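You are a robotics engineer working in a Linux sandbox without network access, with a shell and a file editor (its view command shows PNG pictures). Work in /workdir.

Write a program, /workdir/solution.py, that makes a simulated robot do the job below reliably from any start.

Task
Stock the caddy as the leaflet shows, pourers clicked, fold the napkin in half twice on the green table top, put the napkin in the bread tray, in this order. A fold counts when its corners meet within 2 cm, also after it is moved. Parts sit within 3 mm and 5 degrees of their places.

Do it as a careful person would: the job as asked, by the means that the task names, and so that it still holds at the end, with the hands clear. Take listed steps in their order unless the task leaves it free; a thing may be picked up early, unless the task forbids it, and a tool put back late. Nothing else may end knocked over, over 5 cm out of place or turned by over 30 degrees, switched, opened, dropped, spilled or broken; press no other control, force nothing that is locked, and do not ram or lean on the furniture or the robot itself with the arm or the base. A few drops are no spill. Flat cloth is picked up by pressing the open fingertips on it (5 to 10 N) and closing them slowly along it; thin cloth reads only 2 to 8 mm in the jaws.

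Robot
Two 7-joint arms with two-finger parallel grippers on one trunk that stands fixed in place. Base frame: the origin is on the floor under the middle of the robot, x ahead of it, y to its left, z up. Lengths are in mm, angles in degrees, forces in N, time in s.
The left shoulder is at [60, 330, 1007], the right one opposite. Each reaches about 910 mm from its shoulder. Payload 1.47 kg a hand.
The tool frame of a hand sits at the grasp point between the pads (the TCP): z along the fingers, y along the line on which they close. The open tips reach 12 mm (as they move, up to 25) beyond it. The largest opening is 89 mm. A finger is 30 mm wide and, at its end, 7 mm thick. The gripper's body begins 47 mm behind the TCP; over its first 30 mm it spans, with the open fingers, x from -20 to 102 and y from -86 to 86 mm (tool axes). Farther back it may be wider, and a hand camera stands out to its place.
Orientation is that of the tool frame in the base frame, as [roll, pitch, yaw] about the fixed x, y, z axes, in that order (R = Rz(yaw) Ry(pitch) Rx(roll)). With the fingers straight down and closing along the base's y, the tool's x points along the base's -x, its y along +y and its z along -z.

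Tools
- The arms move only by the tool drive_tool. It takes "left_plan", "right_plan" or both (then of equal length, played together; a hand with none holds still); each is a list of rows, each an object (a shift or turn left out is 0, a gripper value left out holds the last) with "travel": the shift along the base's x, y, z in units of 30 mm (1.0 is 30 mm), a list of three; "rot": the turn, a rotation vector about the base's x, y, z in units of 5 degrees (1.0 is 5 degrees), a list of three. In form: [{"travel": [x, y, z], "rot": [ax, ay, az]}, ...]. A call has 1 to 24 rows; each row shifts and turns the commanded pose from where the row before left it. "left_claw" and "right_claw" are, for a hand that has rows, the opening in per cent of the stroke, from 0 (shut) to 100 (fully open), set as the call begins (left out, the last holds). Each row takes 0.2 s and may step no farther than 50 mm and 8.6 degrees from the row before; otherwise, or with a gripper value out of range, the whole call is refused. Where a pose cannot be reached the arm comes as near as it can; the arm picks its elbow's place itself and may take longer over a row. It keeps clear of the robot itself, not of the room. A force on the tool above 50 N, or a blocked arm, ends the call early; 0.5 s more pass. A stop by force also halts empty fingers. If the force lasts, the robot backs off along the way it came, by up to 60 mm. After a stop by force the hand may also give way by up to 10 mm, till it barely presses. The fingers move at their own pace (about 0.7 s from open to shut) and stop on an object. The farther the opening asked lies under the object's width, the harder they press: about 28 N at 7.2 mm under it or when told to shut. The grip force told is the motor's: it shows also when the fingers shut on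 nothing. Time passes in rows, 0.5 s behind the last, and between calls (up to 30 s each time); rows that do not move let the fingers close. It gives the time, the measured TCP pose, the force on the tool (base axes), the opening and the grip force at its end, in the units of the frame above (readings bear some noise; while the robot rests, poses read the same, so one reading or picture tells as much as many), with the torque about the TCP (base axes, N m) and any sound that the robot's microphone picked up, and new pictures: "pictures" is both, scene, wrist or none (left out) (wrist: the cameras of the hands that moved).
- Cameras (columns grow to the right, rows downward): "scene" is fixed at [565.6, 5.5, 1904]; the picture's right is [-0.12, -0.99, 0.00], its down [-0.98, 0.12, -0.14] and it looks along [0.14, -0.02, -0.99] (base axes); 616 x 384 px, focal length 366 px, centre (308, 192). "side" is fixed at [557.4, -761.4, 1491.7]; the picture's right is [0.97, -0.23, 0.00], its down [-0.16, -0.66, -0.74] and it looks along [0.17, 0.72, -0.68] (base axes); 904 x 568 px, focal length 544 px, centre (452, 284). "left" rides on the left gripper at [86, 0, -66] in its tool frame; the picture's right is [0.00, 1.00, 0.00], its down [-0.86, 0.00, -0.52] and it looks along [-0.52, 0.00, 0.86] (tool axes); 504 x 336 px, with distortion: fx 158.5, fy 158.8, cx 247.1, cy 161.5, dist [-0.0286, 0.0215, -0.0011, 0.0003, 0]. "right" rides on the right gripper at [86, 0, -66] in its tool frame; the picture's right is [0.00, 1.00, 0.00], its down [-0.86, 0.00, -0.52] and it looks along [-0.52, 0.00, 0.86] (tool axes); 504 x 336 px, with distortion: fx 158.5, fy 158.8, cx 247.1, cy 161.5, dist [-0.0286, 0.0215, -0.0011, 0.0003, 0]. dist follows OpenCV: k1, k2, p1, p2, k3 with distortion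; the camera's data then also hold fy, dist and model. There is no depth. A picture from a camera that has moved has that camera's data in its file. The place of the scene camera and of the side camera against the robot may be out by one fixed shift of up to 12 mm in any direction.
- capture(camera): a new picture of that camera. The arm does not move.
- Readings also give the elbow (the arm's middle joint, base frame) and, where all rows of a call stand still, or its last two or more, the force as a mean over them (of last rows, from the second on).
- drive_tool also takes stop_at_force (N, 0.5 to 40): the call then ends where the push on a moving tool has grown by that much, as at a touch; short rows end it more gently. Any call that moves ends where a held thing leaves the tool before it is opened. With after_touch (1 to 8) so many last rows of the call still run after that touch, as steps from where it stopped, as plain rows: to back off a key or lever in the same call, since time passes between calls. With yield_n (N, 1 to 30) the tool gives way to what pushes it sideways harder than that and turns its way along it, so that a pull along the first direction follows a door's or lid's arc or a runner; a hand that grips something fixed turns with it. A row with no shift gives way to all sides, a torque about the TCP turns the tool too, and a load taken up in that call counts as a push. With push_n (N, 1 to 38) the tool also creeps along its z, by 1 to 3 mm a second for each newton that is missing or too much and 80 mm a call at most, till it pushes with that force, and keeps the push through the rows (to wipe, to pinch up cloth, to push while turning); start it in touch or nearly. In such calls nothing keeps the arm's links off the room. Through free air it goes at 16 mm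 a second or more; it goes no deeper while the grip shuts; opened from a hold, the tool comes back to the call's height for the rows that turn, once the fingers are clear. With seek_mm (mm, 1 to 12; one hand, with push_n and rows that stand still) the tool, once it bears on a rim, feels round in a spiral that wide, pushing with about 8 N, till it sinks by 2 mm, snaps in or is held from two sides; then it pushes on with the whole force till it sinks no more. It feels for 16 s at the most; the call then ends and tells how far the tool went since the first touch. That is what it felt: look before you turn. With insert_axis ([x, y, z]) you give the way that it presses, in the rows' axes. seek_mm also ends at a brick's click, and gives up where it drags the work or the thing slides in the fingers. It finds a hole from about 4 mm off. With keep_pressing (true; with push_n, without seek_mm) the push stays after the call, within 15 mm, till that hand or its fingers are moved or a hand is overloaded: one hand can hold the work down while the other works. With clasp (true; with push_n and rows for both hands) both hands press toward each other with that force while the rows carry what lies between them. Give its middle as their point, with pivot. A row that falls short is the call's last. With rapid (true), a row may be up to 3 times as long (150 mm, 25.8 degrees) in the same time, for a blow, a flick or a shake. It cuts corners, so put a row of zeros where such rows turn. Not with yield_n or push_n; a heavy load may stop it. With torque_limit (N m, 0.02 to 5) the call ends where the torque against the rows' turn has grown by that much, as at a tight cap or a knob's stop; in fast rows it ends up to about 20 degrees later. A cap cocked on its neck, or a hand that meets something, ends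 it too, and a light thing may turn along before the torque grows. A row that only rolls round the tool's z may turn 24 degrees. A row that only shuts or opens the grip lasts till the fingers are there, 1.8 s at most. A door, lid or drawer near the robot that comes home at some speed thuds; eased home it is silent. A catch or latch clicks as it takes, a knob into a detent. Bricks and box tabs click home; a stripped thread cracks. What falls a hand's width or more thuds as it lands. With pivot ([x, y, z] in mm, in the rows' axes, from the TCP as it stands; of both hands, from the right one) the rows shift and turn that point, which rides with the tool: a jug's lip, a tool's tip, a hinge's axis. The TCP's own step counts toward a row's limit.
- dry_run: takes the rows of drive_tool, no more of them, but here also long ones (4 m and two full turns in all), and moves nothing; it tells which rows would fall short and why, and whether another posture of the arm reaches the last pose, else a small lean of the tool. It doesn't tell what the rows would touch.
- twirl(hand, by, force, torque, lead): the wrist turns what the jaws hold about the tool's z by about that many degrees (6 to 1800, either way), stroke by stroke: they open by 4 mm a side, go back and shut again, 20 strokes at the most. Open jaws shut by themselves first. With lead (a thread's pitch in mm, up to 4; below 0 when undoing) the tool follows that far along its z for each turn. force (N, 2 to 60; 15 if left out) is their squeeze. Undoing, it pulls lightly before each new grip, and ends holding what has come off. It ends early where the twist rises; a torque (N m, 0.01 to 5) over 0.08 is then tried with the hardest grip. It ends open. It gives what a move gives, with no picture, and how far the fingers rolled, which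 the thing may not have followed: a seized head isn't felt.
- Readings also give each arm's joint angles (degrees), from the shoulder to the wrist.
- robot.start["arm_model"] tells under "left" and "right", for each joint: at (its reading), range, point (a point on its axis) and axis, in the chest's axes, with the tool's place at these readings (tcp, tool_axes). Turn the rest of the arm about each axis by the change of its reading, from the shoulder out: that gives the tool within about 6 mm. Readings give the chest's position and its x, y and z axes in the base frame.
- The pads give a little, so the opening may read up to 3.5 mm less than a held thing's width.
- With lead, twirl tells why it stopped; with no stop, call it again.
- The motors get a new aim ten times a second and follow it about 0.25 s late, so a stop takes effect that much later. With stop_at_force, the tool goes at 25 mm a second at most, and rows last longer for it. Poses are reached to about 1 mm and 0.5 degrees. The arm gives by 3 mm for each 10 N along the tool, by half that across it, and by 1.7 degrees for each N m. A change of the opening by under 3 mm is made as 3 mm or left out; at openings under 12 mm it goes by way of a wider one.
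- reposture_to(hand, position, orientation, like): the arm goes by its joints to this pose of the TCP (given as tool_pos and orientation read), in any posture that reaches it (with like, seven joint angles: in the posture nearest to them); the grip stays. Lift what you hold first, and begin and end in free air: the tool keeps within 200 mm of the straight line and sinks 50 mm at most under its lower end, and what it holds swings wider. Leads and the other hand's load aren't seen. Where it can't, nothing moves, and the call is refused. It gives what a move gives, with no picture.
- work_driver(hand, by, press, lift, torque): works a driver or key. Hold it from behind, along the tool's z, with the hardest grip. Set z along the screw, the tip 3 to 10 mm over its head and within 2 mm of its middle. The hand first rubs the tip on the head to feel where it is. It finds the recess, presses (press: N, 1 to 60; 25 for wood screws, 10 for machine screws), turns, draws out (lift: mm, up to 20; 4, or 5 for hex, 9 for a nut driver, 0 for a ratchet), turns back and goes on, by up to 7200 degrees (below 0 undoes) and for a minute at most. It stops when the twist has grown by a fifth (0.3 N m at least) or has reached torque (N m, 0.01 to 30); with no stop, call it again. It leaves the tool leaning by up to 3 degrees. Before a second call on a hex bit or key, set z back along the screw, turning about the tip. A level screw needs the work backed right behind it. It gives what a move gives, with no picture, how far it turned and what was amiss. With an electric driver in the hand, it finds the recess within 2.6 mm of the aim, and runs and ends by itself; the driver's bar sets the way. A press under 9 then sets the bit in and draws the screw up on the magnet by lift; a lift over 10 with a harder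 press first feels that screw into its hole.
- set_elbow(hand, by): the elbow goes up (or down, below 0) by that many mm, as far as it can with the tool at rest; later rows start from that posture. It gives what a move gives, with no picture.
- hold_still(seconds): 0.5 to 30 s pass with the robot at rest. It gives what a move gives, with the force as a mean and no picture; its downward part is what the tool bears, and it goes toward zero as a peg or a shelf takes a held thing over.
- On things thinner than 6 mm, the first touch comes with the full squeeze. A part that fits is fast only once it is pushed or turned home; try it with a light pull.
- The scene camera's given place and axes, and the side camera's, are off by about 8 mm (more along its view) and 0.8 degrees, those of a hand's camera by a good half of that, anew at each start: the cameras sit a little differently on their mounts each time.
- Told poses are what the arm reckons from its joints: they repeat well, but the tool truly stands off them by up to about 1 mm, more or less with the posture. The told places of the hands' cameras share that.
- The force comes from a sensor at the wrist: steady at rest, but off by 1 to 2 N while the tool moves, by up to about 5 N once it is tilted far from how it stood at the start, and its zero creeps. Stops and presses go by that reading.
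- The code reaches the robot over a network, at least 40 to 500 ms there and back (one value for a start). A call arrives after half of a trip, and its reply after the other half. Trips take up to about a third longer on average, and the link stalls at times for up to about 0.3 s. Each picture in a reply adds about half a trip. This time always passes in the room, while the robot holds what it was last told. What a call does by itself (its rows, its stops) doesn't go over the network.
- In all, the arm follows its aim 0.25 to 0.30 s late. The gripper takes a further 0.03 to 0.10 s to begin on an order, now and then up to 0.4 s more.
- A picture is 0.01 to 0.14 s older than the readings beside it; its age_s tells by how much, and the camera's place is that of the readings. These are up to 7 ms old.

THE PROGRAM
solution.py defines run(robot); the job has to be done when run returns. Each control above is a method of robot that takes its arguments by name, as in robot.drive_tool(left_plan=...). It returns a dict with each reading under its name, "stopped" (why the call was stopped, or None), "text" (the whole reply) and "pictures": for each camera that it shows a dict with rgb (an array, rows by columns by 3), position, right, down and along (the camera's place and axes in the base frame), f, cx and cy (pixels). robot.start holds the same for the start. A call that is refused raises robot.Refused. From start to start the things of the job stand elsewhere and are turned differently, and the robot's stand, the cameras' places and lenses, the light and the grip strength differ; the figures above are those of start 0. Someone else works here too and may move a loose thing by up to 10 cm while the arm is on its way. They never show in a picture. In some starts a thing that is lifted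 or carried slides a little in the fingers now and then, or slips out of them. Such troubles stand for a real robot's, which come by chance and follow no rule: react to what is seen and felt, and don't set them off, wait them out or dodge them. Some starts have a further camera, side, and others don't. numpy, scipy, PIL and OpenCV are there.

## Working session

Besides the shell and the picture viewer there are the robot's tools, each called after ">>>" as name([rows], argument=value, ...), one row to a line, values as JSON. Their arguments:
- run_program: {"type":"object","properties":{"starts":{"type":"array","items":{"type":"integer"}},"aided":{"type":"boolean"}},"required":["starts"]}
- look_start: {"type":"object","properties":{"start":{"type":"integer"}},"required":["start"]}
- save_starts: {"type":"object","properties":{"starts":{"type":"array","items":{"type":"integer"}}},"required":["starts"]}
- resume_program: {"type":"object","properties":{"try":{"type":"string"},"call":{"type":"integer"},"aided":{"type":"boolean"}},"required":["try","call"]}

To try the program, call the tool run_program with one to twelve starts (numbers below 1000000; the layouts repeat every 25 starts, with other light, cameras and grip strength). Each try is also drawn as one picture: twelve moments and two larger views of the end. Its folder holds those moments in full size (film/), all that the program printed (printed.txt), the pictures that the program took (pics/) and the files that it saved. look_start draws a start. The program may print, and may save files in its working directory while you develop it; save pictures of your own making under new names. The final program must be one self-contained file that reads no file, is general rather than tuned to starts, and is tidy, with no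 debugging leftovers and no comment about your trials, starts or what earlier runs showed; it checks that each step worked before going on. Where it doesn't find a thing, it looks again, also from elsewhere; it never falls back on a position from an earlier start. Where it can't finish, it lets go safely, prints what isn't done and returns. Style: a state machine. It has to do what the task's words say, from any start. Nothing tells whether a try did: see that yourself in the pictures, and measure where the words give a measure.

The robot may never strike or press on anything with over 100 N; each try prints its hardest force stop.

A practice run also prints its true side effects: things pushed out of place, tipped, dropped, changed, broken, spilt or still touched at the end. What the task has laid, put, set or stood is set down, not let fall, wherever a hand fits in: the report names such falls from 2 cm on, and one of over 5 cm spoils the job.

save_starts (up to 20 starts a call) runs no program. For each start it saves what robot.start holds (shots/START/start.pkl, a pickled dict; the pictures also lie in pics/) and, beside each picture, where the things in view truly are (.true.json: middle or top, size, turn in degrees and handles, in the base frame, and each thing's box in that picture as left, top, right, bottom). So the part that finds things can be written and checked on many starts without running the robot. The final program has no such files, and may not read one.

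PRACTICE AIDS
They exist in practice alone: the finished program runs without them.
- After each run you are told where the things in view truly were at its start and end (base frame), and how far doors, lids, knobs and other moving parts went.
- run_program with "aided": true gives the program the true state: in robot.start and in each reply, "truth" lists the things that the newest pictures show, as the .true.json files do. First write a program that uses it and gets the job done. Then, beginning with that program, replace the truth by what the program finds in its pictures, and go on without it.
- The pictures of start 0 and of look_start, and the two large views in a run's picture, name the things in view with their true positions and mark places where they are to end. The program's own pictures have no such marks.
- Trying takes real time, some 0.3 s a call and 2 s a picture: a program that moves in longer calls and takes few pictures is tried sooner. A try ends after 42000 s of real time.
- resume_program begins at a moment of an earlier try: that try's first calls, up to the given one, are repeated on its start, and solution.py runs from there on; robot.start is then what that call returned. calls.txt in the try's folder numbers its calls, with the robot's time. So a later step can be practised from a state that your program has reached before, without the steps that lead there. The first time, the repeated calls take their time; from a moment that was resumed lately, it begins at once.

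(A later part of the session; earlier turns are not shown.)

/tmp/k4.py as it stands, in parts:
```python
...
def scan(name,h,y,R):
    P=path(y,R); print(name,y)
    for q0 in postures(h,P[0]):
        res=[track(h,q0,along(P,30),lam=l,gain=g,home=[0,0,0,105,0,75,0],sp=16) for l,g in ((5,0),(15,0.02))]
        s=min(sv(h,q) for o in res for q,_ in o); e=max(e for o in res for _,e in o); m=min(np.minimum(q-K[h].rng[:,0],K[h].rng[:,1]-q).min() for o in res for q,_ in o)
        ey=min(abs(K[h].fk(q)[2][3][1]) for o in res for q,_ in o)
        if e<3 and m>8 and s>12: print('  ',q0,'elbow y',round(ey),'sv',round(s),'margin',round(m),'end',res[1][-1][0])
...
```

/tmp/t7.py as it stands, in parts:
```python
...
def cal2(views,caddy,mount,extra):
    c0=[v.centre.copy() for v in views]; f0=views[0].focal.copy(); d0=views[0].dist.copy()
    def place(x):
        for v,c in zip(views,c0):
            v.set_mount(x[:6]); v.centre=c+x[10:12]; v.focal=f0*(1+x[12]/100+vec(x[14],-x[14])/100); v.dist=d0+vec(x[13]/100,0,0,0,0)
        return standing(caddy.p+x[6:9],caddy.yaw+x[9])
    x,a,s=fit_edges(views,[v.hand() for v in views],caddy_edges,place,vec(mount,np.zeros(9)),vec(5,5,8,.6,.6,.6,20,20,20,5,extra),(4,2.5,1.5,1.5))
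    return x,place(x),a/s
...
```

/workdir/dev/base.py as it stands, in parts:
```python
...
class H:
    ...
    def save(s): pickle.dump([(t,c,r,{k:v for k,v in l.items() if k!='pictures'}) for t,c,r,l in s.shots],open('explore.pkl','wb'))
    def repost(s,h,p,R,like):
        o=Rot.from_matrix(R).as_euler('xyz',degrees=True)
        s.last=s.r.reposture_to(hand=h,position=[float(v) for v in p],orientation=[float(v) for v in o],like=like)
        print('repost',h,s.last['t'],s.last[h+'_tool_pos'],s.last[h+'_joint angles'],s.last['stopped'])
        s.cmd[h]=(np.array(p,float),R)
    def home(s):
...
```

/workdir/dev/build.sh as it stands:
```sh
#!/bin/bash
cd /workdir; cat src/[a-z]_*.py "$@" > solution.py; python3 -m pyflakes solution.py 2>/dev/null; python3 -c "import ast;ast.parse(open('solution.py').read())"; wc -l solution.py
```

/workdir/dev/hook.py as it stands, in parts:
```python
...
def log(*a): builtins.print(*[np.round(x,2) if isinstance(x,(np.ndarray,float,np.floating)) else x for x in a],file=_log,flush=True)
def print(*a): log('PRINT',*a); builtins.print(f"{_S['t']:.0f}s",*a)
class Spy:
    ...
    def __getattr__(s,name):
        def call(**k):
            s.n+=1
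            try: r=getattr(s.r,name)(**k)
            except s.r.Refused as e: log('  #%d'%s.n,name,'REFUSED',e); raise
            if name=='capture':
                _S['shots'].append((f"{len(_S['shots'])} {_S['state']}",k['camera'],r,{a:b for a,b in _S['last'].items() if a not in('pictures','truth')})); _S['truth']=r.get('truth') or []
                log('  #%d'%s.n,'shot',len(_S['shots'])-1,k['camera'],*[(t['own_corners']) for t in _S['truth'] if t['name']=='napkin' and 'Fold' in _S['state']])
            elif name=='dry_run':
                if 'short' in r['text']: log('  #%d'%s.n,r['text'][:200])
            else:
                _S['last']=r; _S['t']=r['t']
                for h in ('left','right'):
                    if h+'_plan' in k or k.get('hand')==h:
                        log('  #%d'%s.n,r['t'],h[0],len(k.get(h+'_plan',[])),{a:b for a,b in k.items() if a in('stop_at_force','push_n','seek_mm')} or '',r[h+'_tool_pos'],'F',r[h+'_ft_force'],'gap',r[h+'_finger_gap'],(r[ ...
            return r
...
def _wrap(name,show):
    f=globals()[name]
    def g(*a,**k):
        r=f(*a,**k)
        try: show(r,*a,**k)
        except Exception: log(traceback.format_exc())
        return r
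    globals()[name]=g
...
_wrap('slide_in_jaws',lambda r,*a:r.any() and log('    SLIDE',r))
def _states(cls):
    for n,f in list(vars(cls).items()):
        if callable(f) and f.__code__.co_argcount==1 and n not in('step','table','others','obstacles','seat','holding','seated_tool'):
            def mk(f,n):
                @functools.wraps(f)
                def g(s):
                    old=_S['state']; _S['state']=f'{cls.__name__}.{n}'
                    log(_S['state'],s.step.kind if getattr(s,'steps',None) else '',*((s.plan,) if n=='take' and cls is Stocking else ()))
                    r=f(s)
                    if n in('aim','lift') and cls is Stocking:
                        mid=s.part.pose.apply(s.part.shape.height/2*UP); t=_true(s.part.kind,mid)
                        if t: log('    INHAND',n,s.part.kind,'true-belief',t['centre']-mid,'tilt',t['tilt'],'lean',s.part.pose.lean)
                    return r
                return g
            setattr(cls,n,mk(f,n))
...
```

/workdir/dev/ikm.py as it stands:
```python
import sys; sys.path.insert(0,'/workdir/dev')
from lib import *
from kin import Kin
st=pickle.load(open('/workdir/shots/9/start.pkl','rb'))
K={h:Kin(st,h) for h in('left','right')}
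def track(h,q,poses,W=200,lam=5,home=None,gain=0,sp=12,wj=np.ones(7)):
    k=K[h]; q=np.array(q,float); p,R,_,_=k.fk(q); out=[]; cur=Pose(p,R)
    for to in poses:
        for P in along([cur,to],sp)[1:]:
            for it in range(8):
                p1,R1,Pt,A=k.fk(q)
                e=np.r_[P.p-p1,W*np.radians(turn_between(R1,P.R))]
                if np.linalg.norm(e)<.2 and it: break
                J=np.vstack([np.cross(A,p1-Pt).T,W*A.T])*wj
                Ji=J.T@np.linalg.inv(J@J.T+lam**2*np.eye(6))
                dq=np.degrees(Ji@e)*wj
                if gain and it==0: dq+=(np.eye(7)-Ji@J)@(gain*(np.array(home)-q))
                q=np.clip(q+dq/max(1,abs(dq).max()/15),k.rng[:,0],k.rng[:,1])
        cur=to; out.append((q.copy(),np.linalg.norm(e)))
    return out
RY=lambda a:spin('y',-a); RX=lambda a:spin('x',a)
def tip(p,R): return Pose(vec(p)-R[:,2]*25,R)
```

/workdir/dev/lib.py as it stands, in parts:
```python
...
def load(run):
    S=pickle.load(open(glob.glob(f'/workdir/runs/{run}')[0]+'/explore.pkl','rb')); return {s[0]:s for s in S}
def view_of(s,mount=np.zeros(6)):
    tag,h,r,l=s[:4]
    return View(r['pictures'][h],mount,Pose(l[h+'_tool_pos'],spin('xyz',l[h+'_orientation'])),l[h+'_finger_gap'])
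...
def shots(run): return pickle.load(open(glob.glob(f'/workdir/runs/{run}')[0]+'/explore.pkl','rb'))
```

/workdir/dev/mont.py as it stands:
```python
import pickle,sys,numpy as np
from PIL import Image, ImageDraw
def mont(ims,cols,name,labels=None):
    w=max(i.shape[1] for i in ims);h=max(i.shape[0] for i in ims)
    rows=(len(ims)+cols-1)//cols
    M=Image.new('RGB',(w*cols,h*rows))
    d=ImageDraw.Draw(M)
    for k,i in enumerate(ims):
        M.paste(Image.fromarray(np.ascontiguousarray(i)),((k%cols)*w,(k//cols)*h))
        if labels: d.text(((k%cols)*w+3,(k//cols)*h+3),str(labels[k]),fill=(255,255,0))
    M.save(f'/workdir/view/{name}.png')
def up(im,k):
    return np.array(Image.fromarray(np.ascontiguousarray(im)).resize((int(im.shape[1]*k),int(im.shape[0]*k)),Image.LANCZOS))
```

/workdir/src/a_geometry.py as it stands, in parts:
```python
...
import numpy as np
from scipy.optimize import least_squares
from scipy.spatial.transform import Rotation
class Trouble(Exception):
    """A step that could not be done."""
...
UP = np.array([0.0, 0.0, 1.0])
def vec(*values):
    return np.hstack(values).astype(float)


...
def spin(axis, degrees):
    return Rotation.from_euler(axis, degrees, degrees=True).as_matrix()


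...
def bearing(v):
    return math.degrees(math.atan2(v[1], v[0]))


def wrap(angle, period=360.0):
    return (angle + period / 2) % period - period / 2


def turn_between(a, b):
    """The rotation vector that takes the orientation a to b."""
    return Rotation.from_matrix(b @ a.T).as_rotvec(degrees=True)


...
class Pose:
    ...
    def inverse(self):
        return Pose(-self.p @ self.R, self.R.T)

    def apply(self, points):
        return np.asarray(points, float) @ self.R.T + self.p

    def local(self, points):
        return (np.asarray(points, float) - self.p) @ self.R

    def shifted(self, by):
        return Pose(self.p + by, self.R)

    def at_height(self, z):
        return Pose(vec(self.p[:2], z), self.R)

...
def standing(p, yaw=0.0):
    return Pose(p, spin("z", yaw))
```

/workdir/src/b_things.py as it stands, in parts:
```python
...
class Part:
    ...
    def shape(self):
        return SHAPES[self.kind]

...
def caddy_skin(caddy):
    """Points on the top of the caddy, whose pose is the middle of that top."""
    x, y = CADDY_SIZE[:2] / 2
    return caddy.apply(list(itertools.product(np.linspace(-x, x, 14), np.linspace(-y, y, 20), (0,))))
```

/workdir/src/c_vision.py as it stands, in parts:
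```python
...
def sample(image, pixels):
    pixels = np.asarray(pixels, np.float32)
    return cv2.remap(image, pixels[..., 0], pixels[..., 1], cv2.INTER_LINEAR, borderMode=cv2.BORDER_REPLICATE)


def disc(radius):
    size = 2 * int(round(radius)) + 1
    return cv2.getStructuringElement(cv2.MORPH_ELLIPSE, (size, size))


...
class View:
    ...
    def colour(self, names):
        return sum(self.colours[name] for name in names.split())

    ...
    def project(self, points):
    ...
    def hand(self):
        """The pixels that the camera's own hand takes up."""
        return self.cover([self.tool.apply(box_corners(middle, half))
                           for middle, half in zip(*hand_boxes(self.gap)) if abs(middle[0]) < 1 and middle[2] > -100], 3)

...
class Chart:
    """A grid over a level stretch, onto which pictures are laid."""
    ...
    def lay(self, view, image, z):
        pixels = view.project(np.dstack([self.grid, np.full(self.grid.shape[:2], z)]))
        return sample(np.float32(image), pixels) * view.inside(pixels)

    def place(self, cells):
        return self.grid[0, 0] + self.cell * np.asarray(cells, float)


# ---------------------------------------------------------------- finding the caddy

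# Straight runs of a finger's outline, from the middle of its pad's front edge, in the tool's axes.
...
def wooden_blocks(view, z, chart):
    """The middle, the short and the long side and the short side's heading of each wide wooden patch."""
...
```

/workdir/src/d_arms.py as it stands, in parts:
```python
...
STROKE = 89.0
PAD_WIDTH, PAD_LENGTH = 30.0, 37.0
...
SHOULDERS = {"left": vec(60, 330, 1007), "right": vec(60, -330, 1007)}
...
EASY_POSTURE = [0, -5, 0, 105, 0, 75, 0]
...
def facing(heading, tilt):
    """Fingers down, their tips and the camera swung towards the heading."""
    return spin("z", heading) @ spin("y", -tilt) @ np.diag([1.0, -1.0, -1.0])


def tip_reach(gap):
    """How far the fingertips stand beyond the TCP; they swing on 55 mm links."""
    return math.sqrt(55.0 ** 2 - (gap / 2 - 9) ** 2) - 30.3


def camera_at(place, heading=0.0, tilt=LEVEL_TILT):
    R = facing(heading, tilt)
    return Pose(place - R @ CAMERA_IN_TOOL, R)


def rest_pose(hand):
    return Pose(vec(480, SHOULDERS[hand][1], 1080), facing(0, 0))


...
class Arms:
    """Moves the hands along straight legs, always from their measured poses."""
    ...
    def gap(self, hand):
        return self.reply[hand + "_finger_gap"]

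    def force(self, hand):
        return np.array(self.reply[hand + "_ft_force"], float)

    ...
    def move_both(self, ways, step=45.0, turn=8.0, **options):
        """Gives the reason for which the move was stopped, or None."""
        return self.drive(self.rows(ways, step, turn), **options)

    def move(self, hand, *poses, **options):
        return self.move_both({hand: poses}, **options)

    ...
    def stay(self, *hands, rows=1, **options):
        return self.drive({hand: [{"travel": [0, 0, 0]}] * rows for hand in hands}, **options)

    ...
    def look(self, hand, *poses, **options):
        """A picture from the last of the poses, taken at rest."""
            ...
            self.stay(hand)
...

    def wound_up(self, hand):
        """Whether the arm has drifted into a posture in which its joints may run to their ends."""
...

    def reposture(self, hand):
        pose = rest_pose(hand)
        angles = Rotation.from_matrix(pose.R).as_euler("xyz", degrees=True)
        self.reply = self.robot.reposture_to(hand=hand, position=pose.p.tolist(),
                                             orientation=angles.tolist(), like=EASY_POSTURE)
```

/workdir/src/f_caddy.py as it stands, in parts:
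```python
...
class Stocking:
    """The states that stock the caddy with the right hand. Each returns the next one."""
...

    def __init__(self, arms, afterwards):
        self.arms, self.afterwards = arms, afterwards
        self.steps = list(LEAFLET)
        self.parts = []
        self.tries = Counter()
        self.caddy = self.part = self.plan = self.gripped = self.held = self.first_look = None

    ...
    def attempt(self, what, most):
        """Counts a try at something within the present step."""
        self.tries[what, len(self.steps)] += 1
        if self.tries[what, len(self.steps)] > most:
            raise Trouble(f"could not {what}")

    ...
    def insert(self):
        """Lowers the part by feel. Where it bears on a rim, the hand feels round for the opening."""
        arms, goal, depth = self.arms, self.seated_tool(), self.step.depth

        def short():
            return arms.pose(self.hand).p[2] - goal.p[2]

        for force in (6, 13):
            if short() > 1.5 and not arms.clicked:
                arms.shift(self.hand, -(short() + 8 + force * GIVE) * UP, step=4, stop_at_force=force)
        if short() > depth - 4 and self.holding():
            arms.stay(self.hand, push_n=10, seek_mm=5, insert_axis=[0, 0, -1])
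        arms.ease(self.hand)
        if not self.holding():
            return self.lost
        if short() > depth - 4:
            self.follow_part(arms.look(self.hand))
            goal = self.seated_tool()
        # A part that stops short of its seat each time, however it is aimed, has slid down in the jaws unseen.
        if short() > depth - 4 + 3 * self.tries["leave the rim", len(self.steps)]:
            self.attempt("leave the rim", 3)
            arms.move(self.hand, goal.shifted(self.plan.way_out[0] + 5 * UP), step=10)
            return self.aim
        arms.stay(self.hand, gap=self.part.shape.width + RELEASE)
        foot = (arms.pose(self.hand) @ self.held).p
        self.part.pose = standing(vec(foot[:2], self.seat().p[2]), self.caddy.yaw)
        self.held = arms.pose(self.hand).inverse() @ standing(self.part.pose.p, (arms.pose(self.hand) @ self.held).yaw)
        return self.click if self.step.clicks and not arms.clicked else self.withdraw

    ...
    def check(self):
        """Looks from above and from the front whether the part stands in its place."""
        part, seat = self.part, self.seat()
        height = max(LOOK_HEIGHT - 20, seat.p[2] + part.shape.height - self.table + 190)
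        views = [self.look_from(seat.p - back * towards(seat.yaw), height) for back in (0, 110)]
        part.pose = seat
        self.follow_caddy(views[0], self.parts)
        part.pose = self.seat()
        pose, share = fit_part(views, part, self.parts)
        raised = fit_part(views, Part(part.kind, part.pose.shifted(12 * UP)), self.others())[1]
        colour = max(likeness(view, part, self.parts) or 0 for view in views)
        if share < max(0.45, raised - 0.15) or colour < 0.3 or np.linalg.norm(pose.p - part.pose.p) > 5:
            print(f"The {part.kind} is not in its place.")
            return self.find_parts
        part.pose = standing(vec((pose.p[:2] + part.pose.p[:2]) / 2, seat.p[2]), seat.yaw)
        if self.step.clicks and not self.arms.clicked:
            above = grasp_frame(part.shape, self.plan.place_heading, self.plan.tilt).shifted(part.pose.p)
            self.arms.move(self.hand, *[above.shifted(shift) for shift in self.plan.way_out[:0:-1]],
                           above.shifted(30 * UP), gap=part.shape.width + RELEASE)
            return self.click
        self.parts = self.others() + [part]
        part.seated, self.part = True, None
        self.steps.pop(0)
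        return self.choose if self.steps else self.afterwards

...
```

```bash
cd /workdir && cat > /tmp/k5.py <<'E'
import sys; a=sys.argv[1]; sys.argv=['x']
src_=open('/tmp/k4.py').read().split("if __name__")[0]; exec(src_)
if a=='a':
    for y,s in ((145,-25),(240,-15),(240,-25),(240,15),(240,0)): scan(f'L {s}','left',y,RX(s)@facing(90,0))
else:
    for y,s in ((16,23),(0,25),(30,25)): scan(f'R {s}','right',y,RX(s)@facing(-90,0))
    for tr,u in (((760,440),0),((660,490),-40),((760,490),40)):
        def path(y,R,T=42):
            U=spin('z',u); C=vec(tr,0); d=U[:,0]
            return [tip([468,y,770],RY(T)@R),tip([465,y,735],RY(T)@R),tip([494,y,738],RY(T)@R),tip([490,y,770],RY(T)@R),tip([540,y,880],RY(35)@R),tip([600,y,980],RY(30)@R),tip(C+d*110+[0,0,980],U@RY(30)@R),tip(C+d*20+[0,0,880],U@RY(30)@R),tip(C-d*90+[0,0,760],U@RY(30)@R)]
        scan(f'carry {tr} {u}','left',80,facing(90,0))
E
python3 /tmp/k5.py a > /tmp/a.txt & python3 /tmp/k5.py b > /tmp/b.txt; wait; cat /tmp/a.txt /tmp/b.txt
```

```text
L -25 145
   [117.  63. -79. 158. 145.  59.  12.] elbow y 52 sv 60 margin 22 end [ 26.  52. -32.  68.  53.  72.  75.]
   [ 72.  10. -47. 150. 153.  28. -42.] elbow y 207 sv 19 margin 20 end [ 16.  48. -13.  69.  39.  66.  80.]
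   [ 53.   8. -30. 150. 155.  27. -47.] elbow y 239 sv 23 margin 18 end [13. 48. -9. 69. 35. 65. 81.]
   [ 36.   7. -14. 149. 156.  26. -50.] elbow y 263 sv 25 margin 16 end [10. 48. -5. 69. 32. 64. 83.]
   [ 14.   7.   8. 149. 158.  25. -54.] elbow y 291 sv 28 margin 14 end [ 7. 47.  1. 70. 27. 62. 85.]
   [ -4.   8.  25. 149. 160.  24. -58.] elbow y 300 sv 29 margin 11 end [ 4. 47.  5. 70. 24. 61. 86.]
   [-21.  10.  41. 148. 162.  23. -64.] elbow y 274 sv 25 margin 9 end [ 1. 48.  9. 70. 20. 61. 88.]
   [-40.  43.  58. 163.  10. -53.  67.] elbow y 343 sv 36 margin 15 end [-8. 50. 24. 71.  8. 59. 94.]
   [-49.  59.  70. 162.  23. -57.  46.] elbow y 175 sv 20 margin 18 end [-141.  -65.  116.   66.   80.   87.   69.]
L -15 240
   [107.  44. -83. 159. 140.  45.  -7.] elbow y 94 sv 49 margin 21 end [ 23.  51. -35.  69.  44.  72.  73.]
   [111.  59. -82. 161. 140.  54.   5.] elbow y 58 sv 59 margin 20 end [ 25.  51. -37.  69.  46.  73.  73.]
   [ 22.   3. -11. 152. 158.  21. -60.] elbow y 297 sv 17 margin 14 end [ 4. 45. -2. 71. 18. 64. 84.]
   [ -5.   3.  16. 152. 159.  20. -63.] elbow y 309 sv 23 margin 11 end [ 0. 45.  4. 71. 14. 64. 87.]
   [-20.   4.  30. 152. 160.  20. -65.] elbow y 291 sv 23 margin 9 end [-2. 45.  7. 71. 11. 63. 88.]
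L -25 240
   [ 99.  57. -84. 162. 136.  71.  -3.] elbow y 72 sv 60 margin 19 end [ 19.  52. -34.  69.  53.  76.  67.]
   [ 15.   4.  -9. 155. 134.  31. -43.] elbow y 309 sv 39 margin 22 end [ 1. 46. -3. 71. 30. 67. 76.]
   [ -3.   4.   9. 155. 134.  30. -45.] elbow y 319 sv 43 margin 22 end [-2. 46.  1. 71. 26. 66. 77.]
   [-25.   4.  29. 155. 135.  29. -46.] elbow y 290 sv 45 margin 22 end [-5. 46.  7. 71. 22. 65. 79.]
   [-58.  34.  46. 167. -23. -42.  78.] elbow y 396 sv 39 margin 14 end [-21.  50.  32.  72.   1.  62.  90.]
   [-70.  44.  62. 168.  -4. -40.  58.] elbow y 384 sv 52 margin 13 end [-18.  49.  26.  72.   6.  62.  87.]
   [-78.  63.  76. 166.  26. -43.  25.] elbow y 206 sv 28 margin 14 end [-148.  -64.  115.   67.   78.   91.   62.]
L 15 240
   [106.  42. -67. 164.  12. -19. 134.] elbow y 92 sv 42 margin 17 end [ 35.  57. -41.  61.  20.  73.  92.]
   [103.  39. -61. 163.  26. -20. 122.] elbow y 101 sv 45 margin 18 end [ 36.  58. -43.  61.  21.  73.  92.]
   [ 97.  35. -52. 160.  44. -22. 105.] elbow y 113 sv 24 margin 21 end [ 37.  59. -45.  61.  23.  74.  91.]
L 0 240
   [116.  56. -75. 154. 140.  26.  14.] elbow y 58 sv 28 margin 21 end [ 31.  53. -40.  67.  33.  71.  82.]
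R 23 16
   [115.  49. -64. 133. 149.  23.  11.] elbow y 72 sv 18 margin 20 end [ 29.  61. -19.  47.  41.  69.  97.]
   [ 78.  34. -36. 148.  -5. -42. 141.] elbow y 114 sv 13 margin 22 end [ 14.  61.  16.  49.   8.  63. 108.]
   [ 62.  30. -17. 147.   7. -42. 124.] elbow y 144 sv 14 margin 32 end [ 16.  60.  11.  49.  13.  63. 106.]
   [ 50.  29.  -3. 147.  15. -43. 114.] elbow y 166 sv 14 margin 32 end [ 18.  60.   8.  49.  17.  64. 105.]
   [ 29.  31.  21. 145.  26. -46.  97.] elbow y 205 sv 13 margin 34 end [ 20.  60.   2.  49.  22.  65. 103.]
R 25 0
   [114.  45. -65. 136. 151.  27.   5.] elbow y 80 sv 22 margin 17 end [ 28.  59. -19.  53.  43.  67.  93.]
   [ 47.  29.  -4. 150.   6. -46. 118.] elbow y 174 sv 16 margin 15 end [  7.  59.  24.  55.   3.  60. 107.]
   [ 16.  34.  31. 148.  21. -50.  93.] elbow y 239 sv 20 margin 30 end [ 11.  58.  16.  55.  12.  61. 104.]
   [ -6.  48.  56. 145.  33. -58.  68.] elbow y 252 sv 14 margin 33 end [ 15.  57.   9.  55.  18.  61. 101.]
R 25 30
   [114.  49. -64. 132. 150.  24.  11.] elbow y 72 sv 22 margin 19 end [ 29.  62. -18.  46.  42.  69.  97.]
   [105.  38. -56. 130. 159.  19.  -9.] elbow y 96 sv 15 margin 12 end [ 27.  62. -12.  46.  37.  67.  98.]
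   [ 79.  37. -38. 146.  -8. -43. 145.] elbow y 106 sv 15 margin 11 end [ 12.  62.  21.  48.   5.  62. 109.]
   [ 66.  32. -21. 146.   2. -43. 130.] elbow y 135 sv 17 margin 20 end [ 14.  62.  18.  48.   8.  62. 108.]
   [ 49.  30.  -2. 146.  12. -43. 115.] elbow y 165 sv 18 margin 33 end [ 16.  61.  13.  48.  13.  63. 106.]
   [ 21.  35.  30. 144.  27. -48.  92.] elbow y 219 sv 15 margin 35 end [ 19.  61.   6.  47.  21.  64. 103.]
carry (760, 440) 0 80
   [121.  57. -64. 138. 113.   9.  56.] elbow y 59 sv 20 margin 41 end [  2.  32.  -8. 115.  65.   7.  23.]
   [108.  38. -60. 153.  12. -18. 139.] elbow y 101 sv 26 margin 28 end [ -2.  32.  -3. 116.  61.   5.  26.]
   [105.  36. -54. 152.  27. -18. 126.] elbow y 107 sv 26 margin 29 end [ -1.  32.  -5. 116.  62.   5.  25.]
carry (660, 490) -40 80
   [121.  57. -64. 138. 113.   9.  56.] elbow y 59 sv 20 margin 43 end [-10.  33. -24. 111.  63.  47. -28.]
   [108.  38. -60. 153.  12. -18. 139.] elbow y 101 sv 39 margin 28 end [-12.  33. -21. 111.  62.  46. -27.]
   [105.  36. -54. 152.  27. -18. 126.] elbow y 107 sv 40 margin 29 end [-11.  33. -22. 111.  62.  46. -27.]
carry (760, 490) 40 80
```

```bash
cd /workdir && cat > src/c_wcloth.py <<'E'
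E
rm src/c_wcloth.py; cat > src/g_cloth.py <<'E'
# ---------------------------------------------------------------- finding the table's edge, the napkin and the tray

TRAY_SIZE, TRAY_FLOOR, TRAY_RIM = 235.0, 6.0, 35.0
CORNERS = ((-1, 1), (-1, -1), (1, 1), (1, -1))         # near left, near right, far left, far right


def find_table_edge(view, z):
    """A pose on the table's near edge with its x axis into the table, or None."""
    chart = Chart((300, -250), (700, 450), 1.5)
    green, seen = chart.lay(view, view.colour("green"), z), chart.lay(view, ~view.hand(), z) > 0.99
    step = cv2.filter2D(green, -1, np.float32([[-1] * 12 + [0] + [1] * 12]) / 12)
    step[cv2.erode(np.uint8(seen), np.ones((1, 25), np.uint8)) == 0] = 0
    rows = np.flatnonzero(step.max(1) > 0.7)
    if len(rows) < 100:
        return None
    x, y = chart.place(np.column_stack([np.argmax(step[rows] > 0.7, axis=1), rows])).T
    x = x + chart.cell * np.array([np.argmax(step[row, column:column + 12])
                                   for row, column in zip(rows, np.argmax(step[rows] > 0.7, axis=1))])
    line = least_squares(lambda k: k[0] + k[1] * y - x, (np.percentile(x, 25), 0), loss="cauchy", f_scale=1.5)
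    if np.sum(np.abs(line.fun) < 3) < 100:
        return None
    return standing(vec(line.x[0], 0, z), -math.degrees(math.atan(line.x[1])))


def find_tray(view, table):
    """The pose of the tray's floor, or None."""
    for middle, short, long, heading in wooden_blocks(view, table + TRAY_RIM, Chart((400, 50), (1100, 800), 2.0)):
        if abs(short - TRAY_SIZE) < 25 and abs(long - TRAY_SIZE) < 25:
            return standing(vec(middle, table + TRAY_FLOOR), wrap(heading, 90))
    return None


@dataclass
class Cloth:
    """The napkin as it lies: its outline and its corners, in its own axes."""
    pose: Pose
    outline: np.ndarray
    corners: np.ndarray

    @property
    def size(self):
        return (self.corners * np.column_stack([CORNERS, np.zeros(4)])).sum(0)[:2] / 2


def find_corner(view, guess, corner, reach):
    """The place of that corner of the cloth near the guessed pose, or None."""
    inner, outer = 22, 8
    steps = np.arange(-reach - inner, reach + outer) + 0.5
    grid = np.stack(np.meshgrid(steps * corner[0], steps * corner[1], [0]), -1)[:, :, 0]
    pixels = view.project(guess.apply(grid))
    signs = np.float32((view.colour("white black") - view.colour("green")) * ~view.hand())
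    pattern = np.pad(np.ones((inner, inner), np.float32), (0, outer), constant_values=-1)
    match = cv2.matchTemplate(sample(signs, pixels) * view.inside(pixels), pattern / pattern.size, cv2.TM_CCORR)
    _, best, _, cell = cv2.minMaxLoc(match)
    return guess.apply(vec((vec(cell) - reach) * corner, 0)) if best > 0.6 else None


def cloth_patch(view, edge, z):
    """A chart, and on it the largest patch of cloth within the table's top; None for that if there is none."""
    chart = Chart(edge.p[:2] + (-60, -300), edge.p[:2] + (500, 700), 1.5)
    on_table = (chart.grid - edge.p[:2]) @ edge.R[:2, 0] > 4
    cloth = np.uint8((chart.lay(view, view.colour("white black") * ~view.hand(), z) > 0.5) & on_table)
    cloth = cv2.morphologyEx(cv2.morphologyEx(cloth, cv2.MORPH_OPEN, disc(2)), cv2.MORPH_CLOSE, disc(2))
    contours = cv2.findContours(cloth, cv2.RETR_EXTERNAL, cv2.CHAIN_APPROX_NONE)[0]
    patch = max(contours, key=cv2.contourArea, default=None)
    return chart, patch if patch is not None and cv2.contourArea(patch) * chart.cell ** 2 > 100 ** 2 else None


def find_cloth(view, edge, z, yaw):
    """The cloth, with that of its axes as x which lies nearest to the yaw; None if there is none."""
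    chart, patch = cloth_patch(view, edge, z)
    if patch is None:
        return None
    middle, _, angle = cv2.minAreaRect(patch)
    pose = standing(vec(chart.place(middle), z), yaw + wrap(angle - yaw, 90))
    outline = pose.local(np.column_stack([chart.place(patch[:, 0]), np.full(len(patch), z)]))
    corners = []
    for corner in CORNERS:
        rough = pose.apply(outline[np.argmax(outline[:, :2] @ corner)])
        fine = find_corner(view, Pose(rough, pose.R), corner, 12)
        corners.append(rough if fine is None else fine)
    return Cloth(pose, outline, pose.local(corners))


def follow_cloth(view, edge, cloth):
    """The pose at which the cloth's known outline fits what lies on the table, or None."""
    chart, patch = cloth_patch(view, edge, cloth.pose.p[2])
    if patch is None:
        return None
    border = cv2.drawContours(np.ones(chart.grid.shape[:2], np.uint8), [patch], 0, 0)
    inside = cv2.drawContours(np.zeros_like(border), [patch], 0, 1, cv2.FILLED)
    distance = cv2.distanceTransform(border, cv2.DIST_L2, cv2.DIST_MASK_PRECISE) * (1 - 2.0 * inside) * chart.cell
    points = cloth.outline[edge.local(cloth.pose.apply(cloth.outline))[:, 0] > 15]

    def place(x):
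        return standing(cloth.pose.p + vec(x[:2], 0), cloth.pose.yaw + x[2])

    def misfit(x):
        return map_coordinates(distance, chart.cells(place(x).apply(points)).T[::-1], order=1, mode="nearest")

    result = least_squares(lambda x: misfit(x - 10), np.full(3, 10.0), loss="soft_l1", f_scale=2, diff_step=0.02)
    return place(result.x - 10) if np.mean(np.abs(result.fun) < 6) > 0.85 else None


E
python3 - <<'E'
def sub(f,a,b):
    s=open(f).read(); assert s.count(a)==1,(f,a,s.count(a)); open(f,'w').write(s.replace(a,b))
sub('/workdir/src/a_geometry.py','from scipy.optimize','from scipy.ndimage import map_coordinates\nfrom scipy.optimize')
sub('/workdir/src/c_vision.py','''        return self.grid[0, 0] + self.cell * np.asarray(cells, float)
''','''        return self.grid[0, 0] + self.cell * np.asarray(cells, float)

    def cells(self, points):
        return (points[..., :2] - self.grid[0, 0]) / self.cell
''')
E
cat > /tmp/n1.py <<'E'
import sys; sys.path.insert(0,'dev')
from lib import *
CAL=pickle.load(open('dev/cal2.pkl','rb'))
for run,(m,(cp,cy)) in CAL.items():
    S=shots(run); off=cp-[810,-225,762]; z=cp[2]-22
    s=[s for s in S if 'find_parts' in s[0]][2]; v=view_of(s,m)
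    e=find_table_edge(v,z)
    print(run,off,'edge',e and (round(e.p[0],1),round(e.yaw,2)),end=' ')
    if e:
        v=view_of([s for s in S if 'find_parts' in s[0]][3],m)
        print([ (lambda c:c if c is None else c[:2]-p)(find_corner(v,standing(vec(p,z)),k,20)) for p,k in (((900,-73),(1,-1)),((903,270),(1,1)))])
E
python3 /tmp/n1.py
```

```text
011_start10 [ 1.41 -1.   -1.14] edge (np.float64(498.8), -0.12) [array([ 6., -4.]), array([5., 2.])]
011_start11 [ 1.12 -1.85  0.62] edge (np.float64(499.1), -0.32) [array([ 6., -3.]), array([7., 4.])]
011_start12 [-0.5  -0.42 -0.87] edge (np.float64(494.9), 0.25) [array([ 2., -2.]), array([-1.,  0.])]
011_start3 [-0.89 -0.88 -2.12] edge (np.float64(495.0), 0.01) [array([ 2., -3.]), array([-1.,  0.])]
011_start4 [ 0.26  0.18 -0.52] edge (np.float64(496.5), -0.01) [array([ 3., -1.]), array([1., 2.])]
011_start6 [ 0.3  -0.09 -1.29] edge (np.float64(496.6), -0.08) [array([ 3., -3.]), array([2., 1.])]
011_start7 [-0.09  1.72 -0.28] edge (np.float64(495.0), -0.05) [array([1., 0.]), array([2., 5.])]
011_start9 [ 0.93 -0.59 -0.07] edge (np.float64(495.6), 0.16) [array([ 4., -2.]), array([1., 0.])]Traceback (most recent call last):
  File "/tmp/n1.py", line 6, in <module>
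    s=[s for s in S if 'find_parts' in s[0]][2]; v=view_of(s,m)
      ~~~~~~~~~~~~~~~~~~~~~~~~~~~~~~~~~~~~~~^^^
IndexError: list index out of range
```

```bash
cd /workdir && cat > /tmp/n2.py <<'E'
import sys; sys.path.insert(0,'dev')
from lib import *
CAL=pickle.load(open('dev/cal2.pkl','rb')); ims=[]
for run in ('011_start4','011_start10','013_start17','013_start19'):
    m,(cp,cy)=CAL[run]; S=shots(run); s=[s for s in S if 'find_parts' in s[0]][2]; v=view_of(s,m)
    ch=Chart((440,-60),(600,120),0.5); rgb=s[2]['pictures']['right']['rgb']
    im=np.uint8(np.dstack([ch.lay(v,rgb[...,k],cp[2]-22) for k in range(3)]))
    g=np.uint8(255*ch.lay(v,v.colour('green'),cp[2]-22)); im[:100]=g[:100,:,None]
    im[::4,130]=(255,0,0); ims.append(im)
print([t for t in s[2]['truth'] if 'table top' in t['name'] or 'green' in t['name']])
from PIL import Image; Image.fromarray(np.hstack(ims)).save('view/a.png')
E
python3 /tmp/n2.py
```

```text
[{'name': 'green table top', 'top': [925.0, 100.0, 740.0], 'size': [1380.0, 840.0], 'yaw': -90.0}]
```

View /workdir/view/a.png

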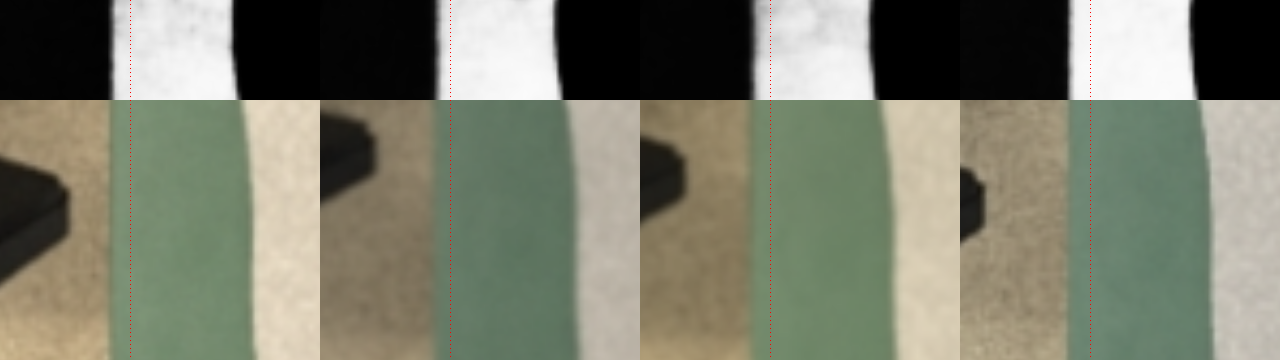

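```bash
cd /workdir && git init -q 2>/dev/null; mv src/h_run.py src/i_run.py; cat > src/h_napkin.py <<'E'
# ---------------------------------------------------------------- the napkin's states

OVERHANG = 17.0            # of the cloth over the table's edge, where it is taken
SCOOP_TILT = 42.0
# For no, one and two folds: how far each hand leans outwards, and the posture from which it takes the cloth.
LEFT_OUT, RIGHT_OUT = [5, 5, 8, 152, 150, 25, -52], [16, 34, 31, 148, 21, -50, 93]
INWARDS = [107, 38, -57, 151, 20, -17, 133]
HOLDS = ({"left": (18, LEFT_OUT), "right": (0, INWARDS)},
         {"left": (27, LEFT_OUT), "right": (18, [62, 30, -12, 145, 24, -37, 113])},
         {"left": (0, INWARDS)})
SIDES = {"left": 1, "right": -1}
INSET = 17.0               # of the fingers' middle from the cloth's side
LANDING = ({"left": 20, "right": 23}, {"left": 24, "right": 27})     # how far beyond the fingertips the flap lands
# The fingertips' way from over the crease to the far edge: how far short of their last place, height and tilt.
ARC = ((135, 148, 5), (85, 130, 0), (45, 88, 0), (15, 45, 0))
TAUT = 0.0
CARRY = (0, (1, 1, 0, 0))


class Folding:
    """The states that fold the napkin and lay it in the tray. Each returns the next one.

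    The cloth is slid a little over the table's near edge and taken there by its faces.
    """

    def __init__(self, arms, stocking):
        self.arms, self.stocking = arms, stocking
        self.folds = 0
        self.tries = Counter()
        self.edge = self.tray = self.cloth = self.side = self.lane = self.holds = self.far = None

    @property
    def table(self):
        return self.edge.p[2]

    @property
    def hands(self):
        return list(HOLDS[self.folds])

    def attempt(self, what, most):
        self.tries[what, self.folds] += 1
        if self.tries[what, self.folds] > most:
            raise Trouble(f"could not {what}")

    def tips_at(self, hand, place, tilt=0.0, lean=None, frame=None):
        """The tool's pose with its shut tips at that place, from the table's edge, and its camera outwards."""
        lean = HOLDS[self.folds][hand][0] if lean is None else lean
        R = spin("y", -tilt) @ spin("x", -SIDES[hand] * lean) @ facing(90 * SIDES[hand], 0)
        return (frame or self.edge) @ Pose(place - R[:, 2] * tip_reach(0), R)

    def look_down(self, place, height):
        """The left camera's view from over the place, with the right hand out of the way."""
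        arms, there = self.arms, camera_at(vec(place[:2], self.stocking.table + height))
        for hand in SIDES:
            if arms.pose(hand).p[2] < self.stocking.table + 200:
                arms.move(hand, arms.pose(hand).at_height(self.stocking.table + 220))
        if np.linalg.norm(arms.pose("right").p - rest_pose("right").p) > 20:
            arms.move("right", arms.pose("right").at_height(1020), rest_pose("right"))
        if arms.wound_up("left") or np.linalg.norm(turn_between(arms.pose("left").R, there.R)) > 45:
            arms.reposture("left", Pose(vec(520, 220, 1020), there.R))
        return arms.look("left", there, gap=STROKE)

    def look_at_tray(self):
        spots = [self.tray.p[:2] - (100, 0)] if self.tray else []
        for spot in spots + [(600, 450), (650, 300), (650, 600)]:
            self.tray = find_tray(self.look_down(spot, 340), self.table)
            if self.tray:
                return
        raise Trouble("could not find the bread tray")

    def find_things(self):
        self.attempt("find the table's edge", 3)
        aside = (self.tries.total() - 1) * vec(15, -60)
        self.edge = find_table_edge(self.look_down((550, 100) + aside, 380), self.stocking.table)
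        if self.edge is None:
            return self.find_things
        self.look_at_tray()
        tray = self.tray.apply(np.column_stack([CORNERS, np.zeros(4)]) * TRAY_SIZE / 2)
        caddy = self.edge.local(caddy_skin(self.stocking.caddy))[:, 1].max()
        self.lane = min(caddy + 222, (caddy + self.edge.local(tray)[:, 1].min()) / 2)
        return self.measure

    def measure(self):
        """Takes the napkin's outline anew, and checks that it is folded as it should be by now."""
        self.attempt("find the napkin as it should lie", 3)
        aside = (self.tries["find the napkin as it should lie", self.folds] - 1) * vec(40, -50, 0)
        view = self.look_down(self.edge.apply(vec(60, self.lane, 0) + aside), (380, 330, 280)[self.folds])
        cloth = find_cloth(view, self.edge, self.table + 1 + 2 * self.folds, self.edge.yaw + (0, 90, 0)[self.folds])
        if cloth is None:
            return self.measure
        self.side = self.side or cloth.size.mean()
        if np.abs(cloth.size - self.side * vec(((1, 1), (1, 0.48), (0.48, 0.48))[self.folds])).max() > 25:
            return self.measure
        self.cloth = cloth
        return self.slide if self.folds == 0 else self.turn

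    def grips(self):
        """Where each hand is to take the cloth, in the cloth's axes."""
        corners = self.cloth.corners
        if self.folds == 2:
            return {"left": np.average(corners, 0, CARRY[1])}
        return {"left": corners[0] - (0, INSET, 0), "right": corners[1] + (0, INSET, 0)}

    def goal(self):
        """The cloth's pose at which it hangs evenly over the table's edge."""
        grips = list(self.grips().values())
        pose = standing(np.zeros(3), bearing(grips[0] - grips[-1]) * -1 + 90 if self.folds < 2 else CARRY[0])
        overhang = OVERHANG + (10 if sum(CARRY[1]) == 1 and self.folds == 2 else 0)
        return self.edge @ pose.shifted(vec(-overhang - pose.apply(grips[0])[0], self.lane, self.cloth.pose.p[2] - self.table))

    def shove(self, starts, force):
        """Presses the fingertips on the cloth, and moves it to its goal."""
        arms, cloth, goal = self.arms, self.cloth, self.goal()
        press = {"push_n": force, "insert_axis": [0, 0, -1]}
        arms.move_both({hand: [pose.shifted(30 * UP), pose.shifted(3 * UP)] for hand, pose in starts.items()}, step=25)
        for _ in range(4):
            if min(arms.force(hand)[2] for hand in starts) < force / 2:
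                arms.stay(*starts, rows=2, **press)
        turn = wrap(goal.yaw - cloth.pose.yaw)
        stages = [standing(cloth.pose.p + share * (goal.p - cloth.pose.p), cloth.pose.yaw + share * turn)
                  for share in np.linspace(0, 1, 2 + int(abs(turn) / 7.5))[1:]]
        arms.move_both({hand: [stage @ cloth.pose.inverse() @ arms.pose(hand) for stage in stages] for hand in starts},
                       step=15, **press)
        arms.move_both({hand: [arms.pose(hand).shifted(40 * UP)] for hand in starts}, step=20)
        cloth.pose = goal
        return self.follow

    def slide(self):
        """Draws the open napkin to the table's edge by its near corners."""
        self.attempt("slide the napkin to the table's edge", 5)
        starts = {}
        for hand, grip in self.grips().items():
            place = self.edge.local(self.cloth.pose.apply(grip + (OVERHANG + 14, -SIDES[hand] * 12, 0)))
            starts[hand] = self.tips_at(hand, np.maximum(place, (12, -np.inf, 0)), lean=0)
        self.arms.move_both({hand: [pose.shifted(200 * UP)] for hand, pose in starts.items()}, gap=0)
        return self.shove(starts, 5)

    def turn(self):
        """Turns the folded napkin and brings it to the table's edge, with the open left hand on its middle."""
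        self.attempt("turn the napkin", 5)
        turn = wrap(self.goal().yaw - self.cloth.pose.yaw)
        heading = self.cloth.pose.yaw + wrap(-turn / 2 - self.cloth.pose.yaw, 45 if self.folds == 2 else 90)
        if self.folds == 1 and abs(turn) > 45:
            heading = self.cloth.pose.yaw - 90
        start = Pose(self.cloth.pose.p + tip_reach(STROKE) * UP, facing(heading, 0))
        self.arms.move("left", start.shifted(120 * UP), gap=STROKE)
        return self.shove({"left": start}, 7)

    def follow(self):
        """Looks where the napkin has come to lie."""
        view = self.look_down(self.edge.apply(vec(40, self.lane, 0)), (350, 330, 250)[self.folds])
        pose = follow_cloth(view, self.edge, self.cloth)
        if pose is None:
            return self.measure
        self.cloth.pose, goal = pose, self.goal()
        misses = [self.edge.local(pose.apply(grip)) - self.edge.local(goal.apply(grip)) for grip in self.grips().values()]
        if np.abs(misses)[:, 0].max() > 4 or np.abs(misses)[:, 1].max() > 15 or abs(wrap(pose.yaw - goal.yaw)) > 8:
            return self.slide if self.folds == 0 else self.turn
        if self.folds == 2:
            self.look_at_tray()
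        return self.take

    def reach_each(self, *legs, **options):
        """Moves the holding hands; a leg is a function of the hand that gives the place of its tips and its tilt."""
        return self.arms.move_both({hand: [self.tips_at(hand, *leg(hand)) for leg in legs] for hand in self.hands},
                                   **options)

    def over_edge(self, x, z, tilt=SCOOP_TILT):
        return lambda hand: (vec(x, self.holds[hand][1], z), tilt)

    def take(self):
        """Shuts the jaws on the overhanging cloth, the lower finger passing close by the table's edge."""
        arms = self.arms
        self.attempt("take the napkin", 3)
        self.holds = {hand: self.edge.local(self.cloth.pose.apply(grip)) for hand, grip in self.grips().items()}
        for hand in self.hands:
            arms.reposture(hand, self.tips_at(hand, *self.over_edge(-30, 130)(hand)), HOLDS[self.folds][hand][1])

        def bite(hand):
            back = 2.5 + PAD_WIDTH / 2 * math.sin(math.radians(HOLDS[self.folds][hand][0]))
            return vec(-0.7 * back - 1, self.holds[hand][1], 0.7 * back), SCOOP_TILT

        self.reach_each(self.over_edge(-32, 40), self.over_edge(-32, -3), bite, step=25, gap=(45, 50, 60)[self.folds])
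        arms.stay(*self.hands, gap=0)
        if min(arms.gap(hand) for hand in self.hands) < 0.6:
            arms.stay(*self.hands, gap=45)
            self.reach_each(self.over_edge(-35, 0), self.over_edge(-35, 100), step=25)
            return self.follow
        return self.raise_flap if self.folds < 2 else self.carry

    def holding(self):
        return min(self.arms.gap(hand) for hand in self.hands) > 0.6

    def sight_corners(self, reach):
        """Each hand's camera looks where the far corner on its side lies."""
        for hand in self.hands:
            view = self.arms.look(hand)
            found = find_corner(view, self.edge @ Pose(self.far[hand]), (1, SIDES[hand]), reach)
            if found is not None:
                self.far[hand] = self.edge.local(found)

    def raise_flap(self):
        """Lifts the near edge, and draws the napkin nearer, so that both hands can reach its far edge."""
        self.reach_each(self.over_edge(-5, 30), self.over_edge(-52, 92, 28), self.over_edge(25, 140, 12), step=22)
        self.far = {hand: vec(self.side - 108, self.edge.local(self.cloth.pose.apply(corner))[1], 1 + self.folds)
                    for hand, corner in zip(SIDES, self.cloth.corners[2:])}
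        self.sight_corners(35)
        return self.lay_flap if self.holding() else self.lost

    def lay_flap(self):
        def short(by, z, tilt=0):
            def leg(hand):
                landing = LANDING[self.folds][hand] - self.holds[hand][0] - OVERHANG
                return vec(self.far[hand][:2] - (landing + by, SIDES[hand] * INSET), z), tilt
            return leg

        self.reach_each(*[short(by - TAUT * (z > 60), z, tilt) for by, z, tilt in ARC], step=18)
        self.sight_corners(20)
        self.reach_each(short(0, 14 + 3 * self.folds), step=12)
        if not self.holding():
            return self.lost
        self.arms.look("left")
        self.arms.stay(*self.hands, gap=36)
        self.reach_each(short(0, 90), step=25)
        self.folds += 1
        return self.measure

    def lost(self):
        raise Trouble("the napkin has left the jaws")

    def carry(self):
        """Lifts the folded napkin by one side, and lays it into the tray, its free side first."""
        arms, grip = self.arms, self.grips()["left"]
        half = np.linalg.norm(grip[:2])
        depth = -self.holds["left"][0] - 3
        length = 2 * half - depth
        diagonal = sum(CARRY[1]) == 1
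        heading = wrap(self.tray.yaw + 45 * diagonal + 15, 90) - 15
        frame = standing(self.tray.p, heading)
        self.reach_each(self.over_edge(-3, 45), self.over_edge(45, 140, 35), self.over_edge(100, length + 60, 28), step=22)

        def at(x, z):
            return self.tips_at("left", vec(x, 0, z), 28, frame=frame)

        touch = half + 18
        arms.move("left", at(touch, length + 55), step=25)
        arms.look("left")
        if not self.holding():
            return self.lost
        way = [at(touch, length + 5)] + [at(touch - 5 - chord * length * math.sin(math.radians(angle)),
                                            chord * length * math.cos(math.radians(angle)))
                                         for angle, chord in ((22, 0.97), (48, 0.98), (70, 1.0))]
        arms.move("left", *way, at(depth - half + 2, 14), step=15)
        arms.look("left")
        arms.stay("left", gap=20)
        here = arms.pose("left")
        arms.move("left", here.shifted(-45 * here.R[:, 2]), here.shifted(-45 * here.R[:, 2] + 100 * UP), step=15)
        return self.check

    def check(self):
        view = self.look_down(self.tray.p - vec(90, 0, 0), 300)
        cloth = find_cloth(view, self.edge, self.tray.p[2] + 4, self.tray.yaw)
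        if cloth is None or np.abs(self.tray.local(cloth.pose.apply(cloth.outline))[:, :2]).max() > TRAY_SIZE / 2:
            raise Trouble("the napkin does not lie in the tray")
        return None


E
cat > src/i_run.py <<'E'
# ---------------------------------------------------------------- the job

def run(robot):
    arms = Arms(robot)
    stocking = Stocking(arms)
    folding = Folding(arms, stocking)
    try:
        for hand in SHOULDERS:
            arms.reposture(hand)
        for state in (stocking.calibrate_right, folding.find_things):
            while state:
                state = state()
    except (Trouble, robot.Refused) as trouble:
        print("Not done:", trouble)
E
python3 - <<'E'
def sub(f,a,b):
    s=open(f).read(); assert s.count(a)==1,(f,a,s.count(a)); open(f,'w').write(s.replace(a,b))
sub('src/f_caddy.py','''    def __init__(self, arms, afterwards):
        self.arms, self.afterwards = arms, afterwards
''','''    def __init__(self, arms):
        self.arms = arms
''')
sub('src/f_caddy.py','self.choose if self.steps else self.afterwards','self.choose if self.steps else None')
sub('src/d_arms.py','''    def reposture(self, hand):
        pose = rest_pose(hand)
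''','''    def reposture(self, hand, pose=None, like=EASY_POSTURE):
        pose = pose or rest_pose(hand)
''')
sub('src/d_arms.py','like=EASY_POSTURE)\n\n','like=like)\n\n')
sub('src/g_cloth.py','return standing(vec(line.x[0], 0, z)','return standing(vec(line.x[0] - 1, 0, z)')
s=open('dev/hook.py').read()
s=s.replace("""log('  #%d'%s.n,'shot',len(_S['shots'])-1,k['camera'],*[(t['own_corners']) for t in _S['truth'] if t['name']=='napkin' and 'Fold' in _S['state']])""",
"""log('  #%d'%s.n,'shot',len(_S['shots'])-1,k['camera'],*[('NAP',np.array(t['own_corners'],int).tolist(),t['lies_open'],t['top_z']) for t in _S['truth'] if t['name']=='napkin' and 'Fold' in _S['state']])""")
s=s.replace("""r.get('heard',''),*[l""","""r.get('heard',''),*((np.round(r[h+'_joint angles']).astype(int).tolist(),r[h+'_finger_force']) if 'Fold' in _S['state'] else ()),*[l""")
s=s.replace("'seat','holding','seated_tool')","'seat','holding','seated_tool','grips','goal','look_at_tray','unwind')")
s=s.replace("""                    r=f(s)
""","""                    r=f(s)
                    if cls is Folding and n in('take','raise_flap','lay_flap','carry','turn'): s.arms.robot.capture(camera='side' if 'side' in s.arms.robot.start['pictures'] else 'scene')
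                    if cls is Folding and n=='take': log('    holds',*s.holds.values())
""")
s=s.replace("def _states(cls):","""_wrap('find_table_edge',lambda r,*a:log('    edge',r and r.p,r and r.yaw))
_wrap('find_tray',lambda r,*a:log('    tray',r and r.p,r and r.yaw,[(t['top'],t['yaw']) for t in _S['truth'] if t['name']=='bread tray' and 'top' in t]))
_wrap('find_cloth',lambda r,*a:log('    cloth',*((r.pose.p,r.pose.yaw,r.size,np.round(r.pose.apply(r.corners)[:,:2]).tolist()) if r else ())))
_wrap('follow_cloth',lambda r,v,e,c:log('    follow',*((r.p,r.yaw,'miss',r.p-c.pose.p,r.yaw-c.pose.yaw,np.round(r.apply(c.corners)[:,:2]).tolist()) if r else ())))
_wrap('find_corner',lambda r,v,g,c,reach:reach>12 and log('    corner',c,r))
def _states(cls):""")
open('dev/hook.py','w').write(s)
open('dev/only_napkin.py','w').write('''
Stocking.find_parts=lambda s:None
_run2=run
def run(robot):
    global TAUT,CARRY
    rng=np.random.default_rng(int(robot.start['pictures']['left']['rgb'].sum()))
    TAUT=float(rng.choice([-10,0,10,20]))
    CARRY=[(0,(1,1,0,0)),(180,(0,0,1,1)),(-135,(0,0,0,1))][rng.integers(3)]
    print('variant',TAUT,CARRY)
    _run2(robot)
''')
E
dev/build.sh dev/hook.py dev/only_napkin.py
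```

```text
1642 solution.py
```

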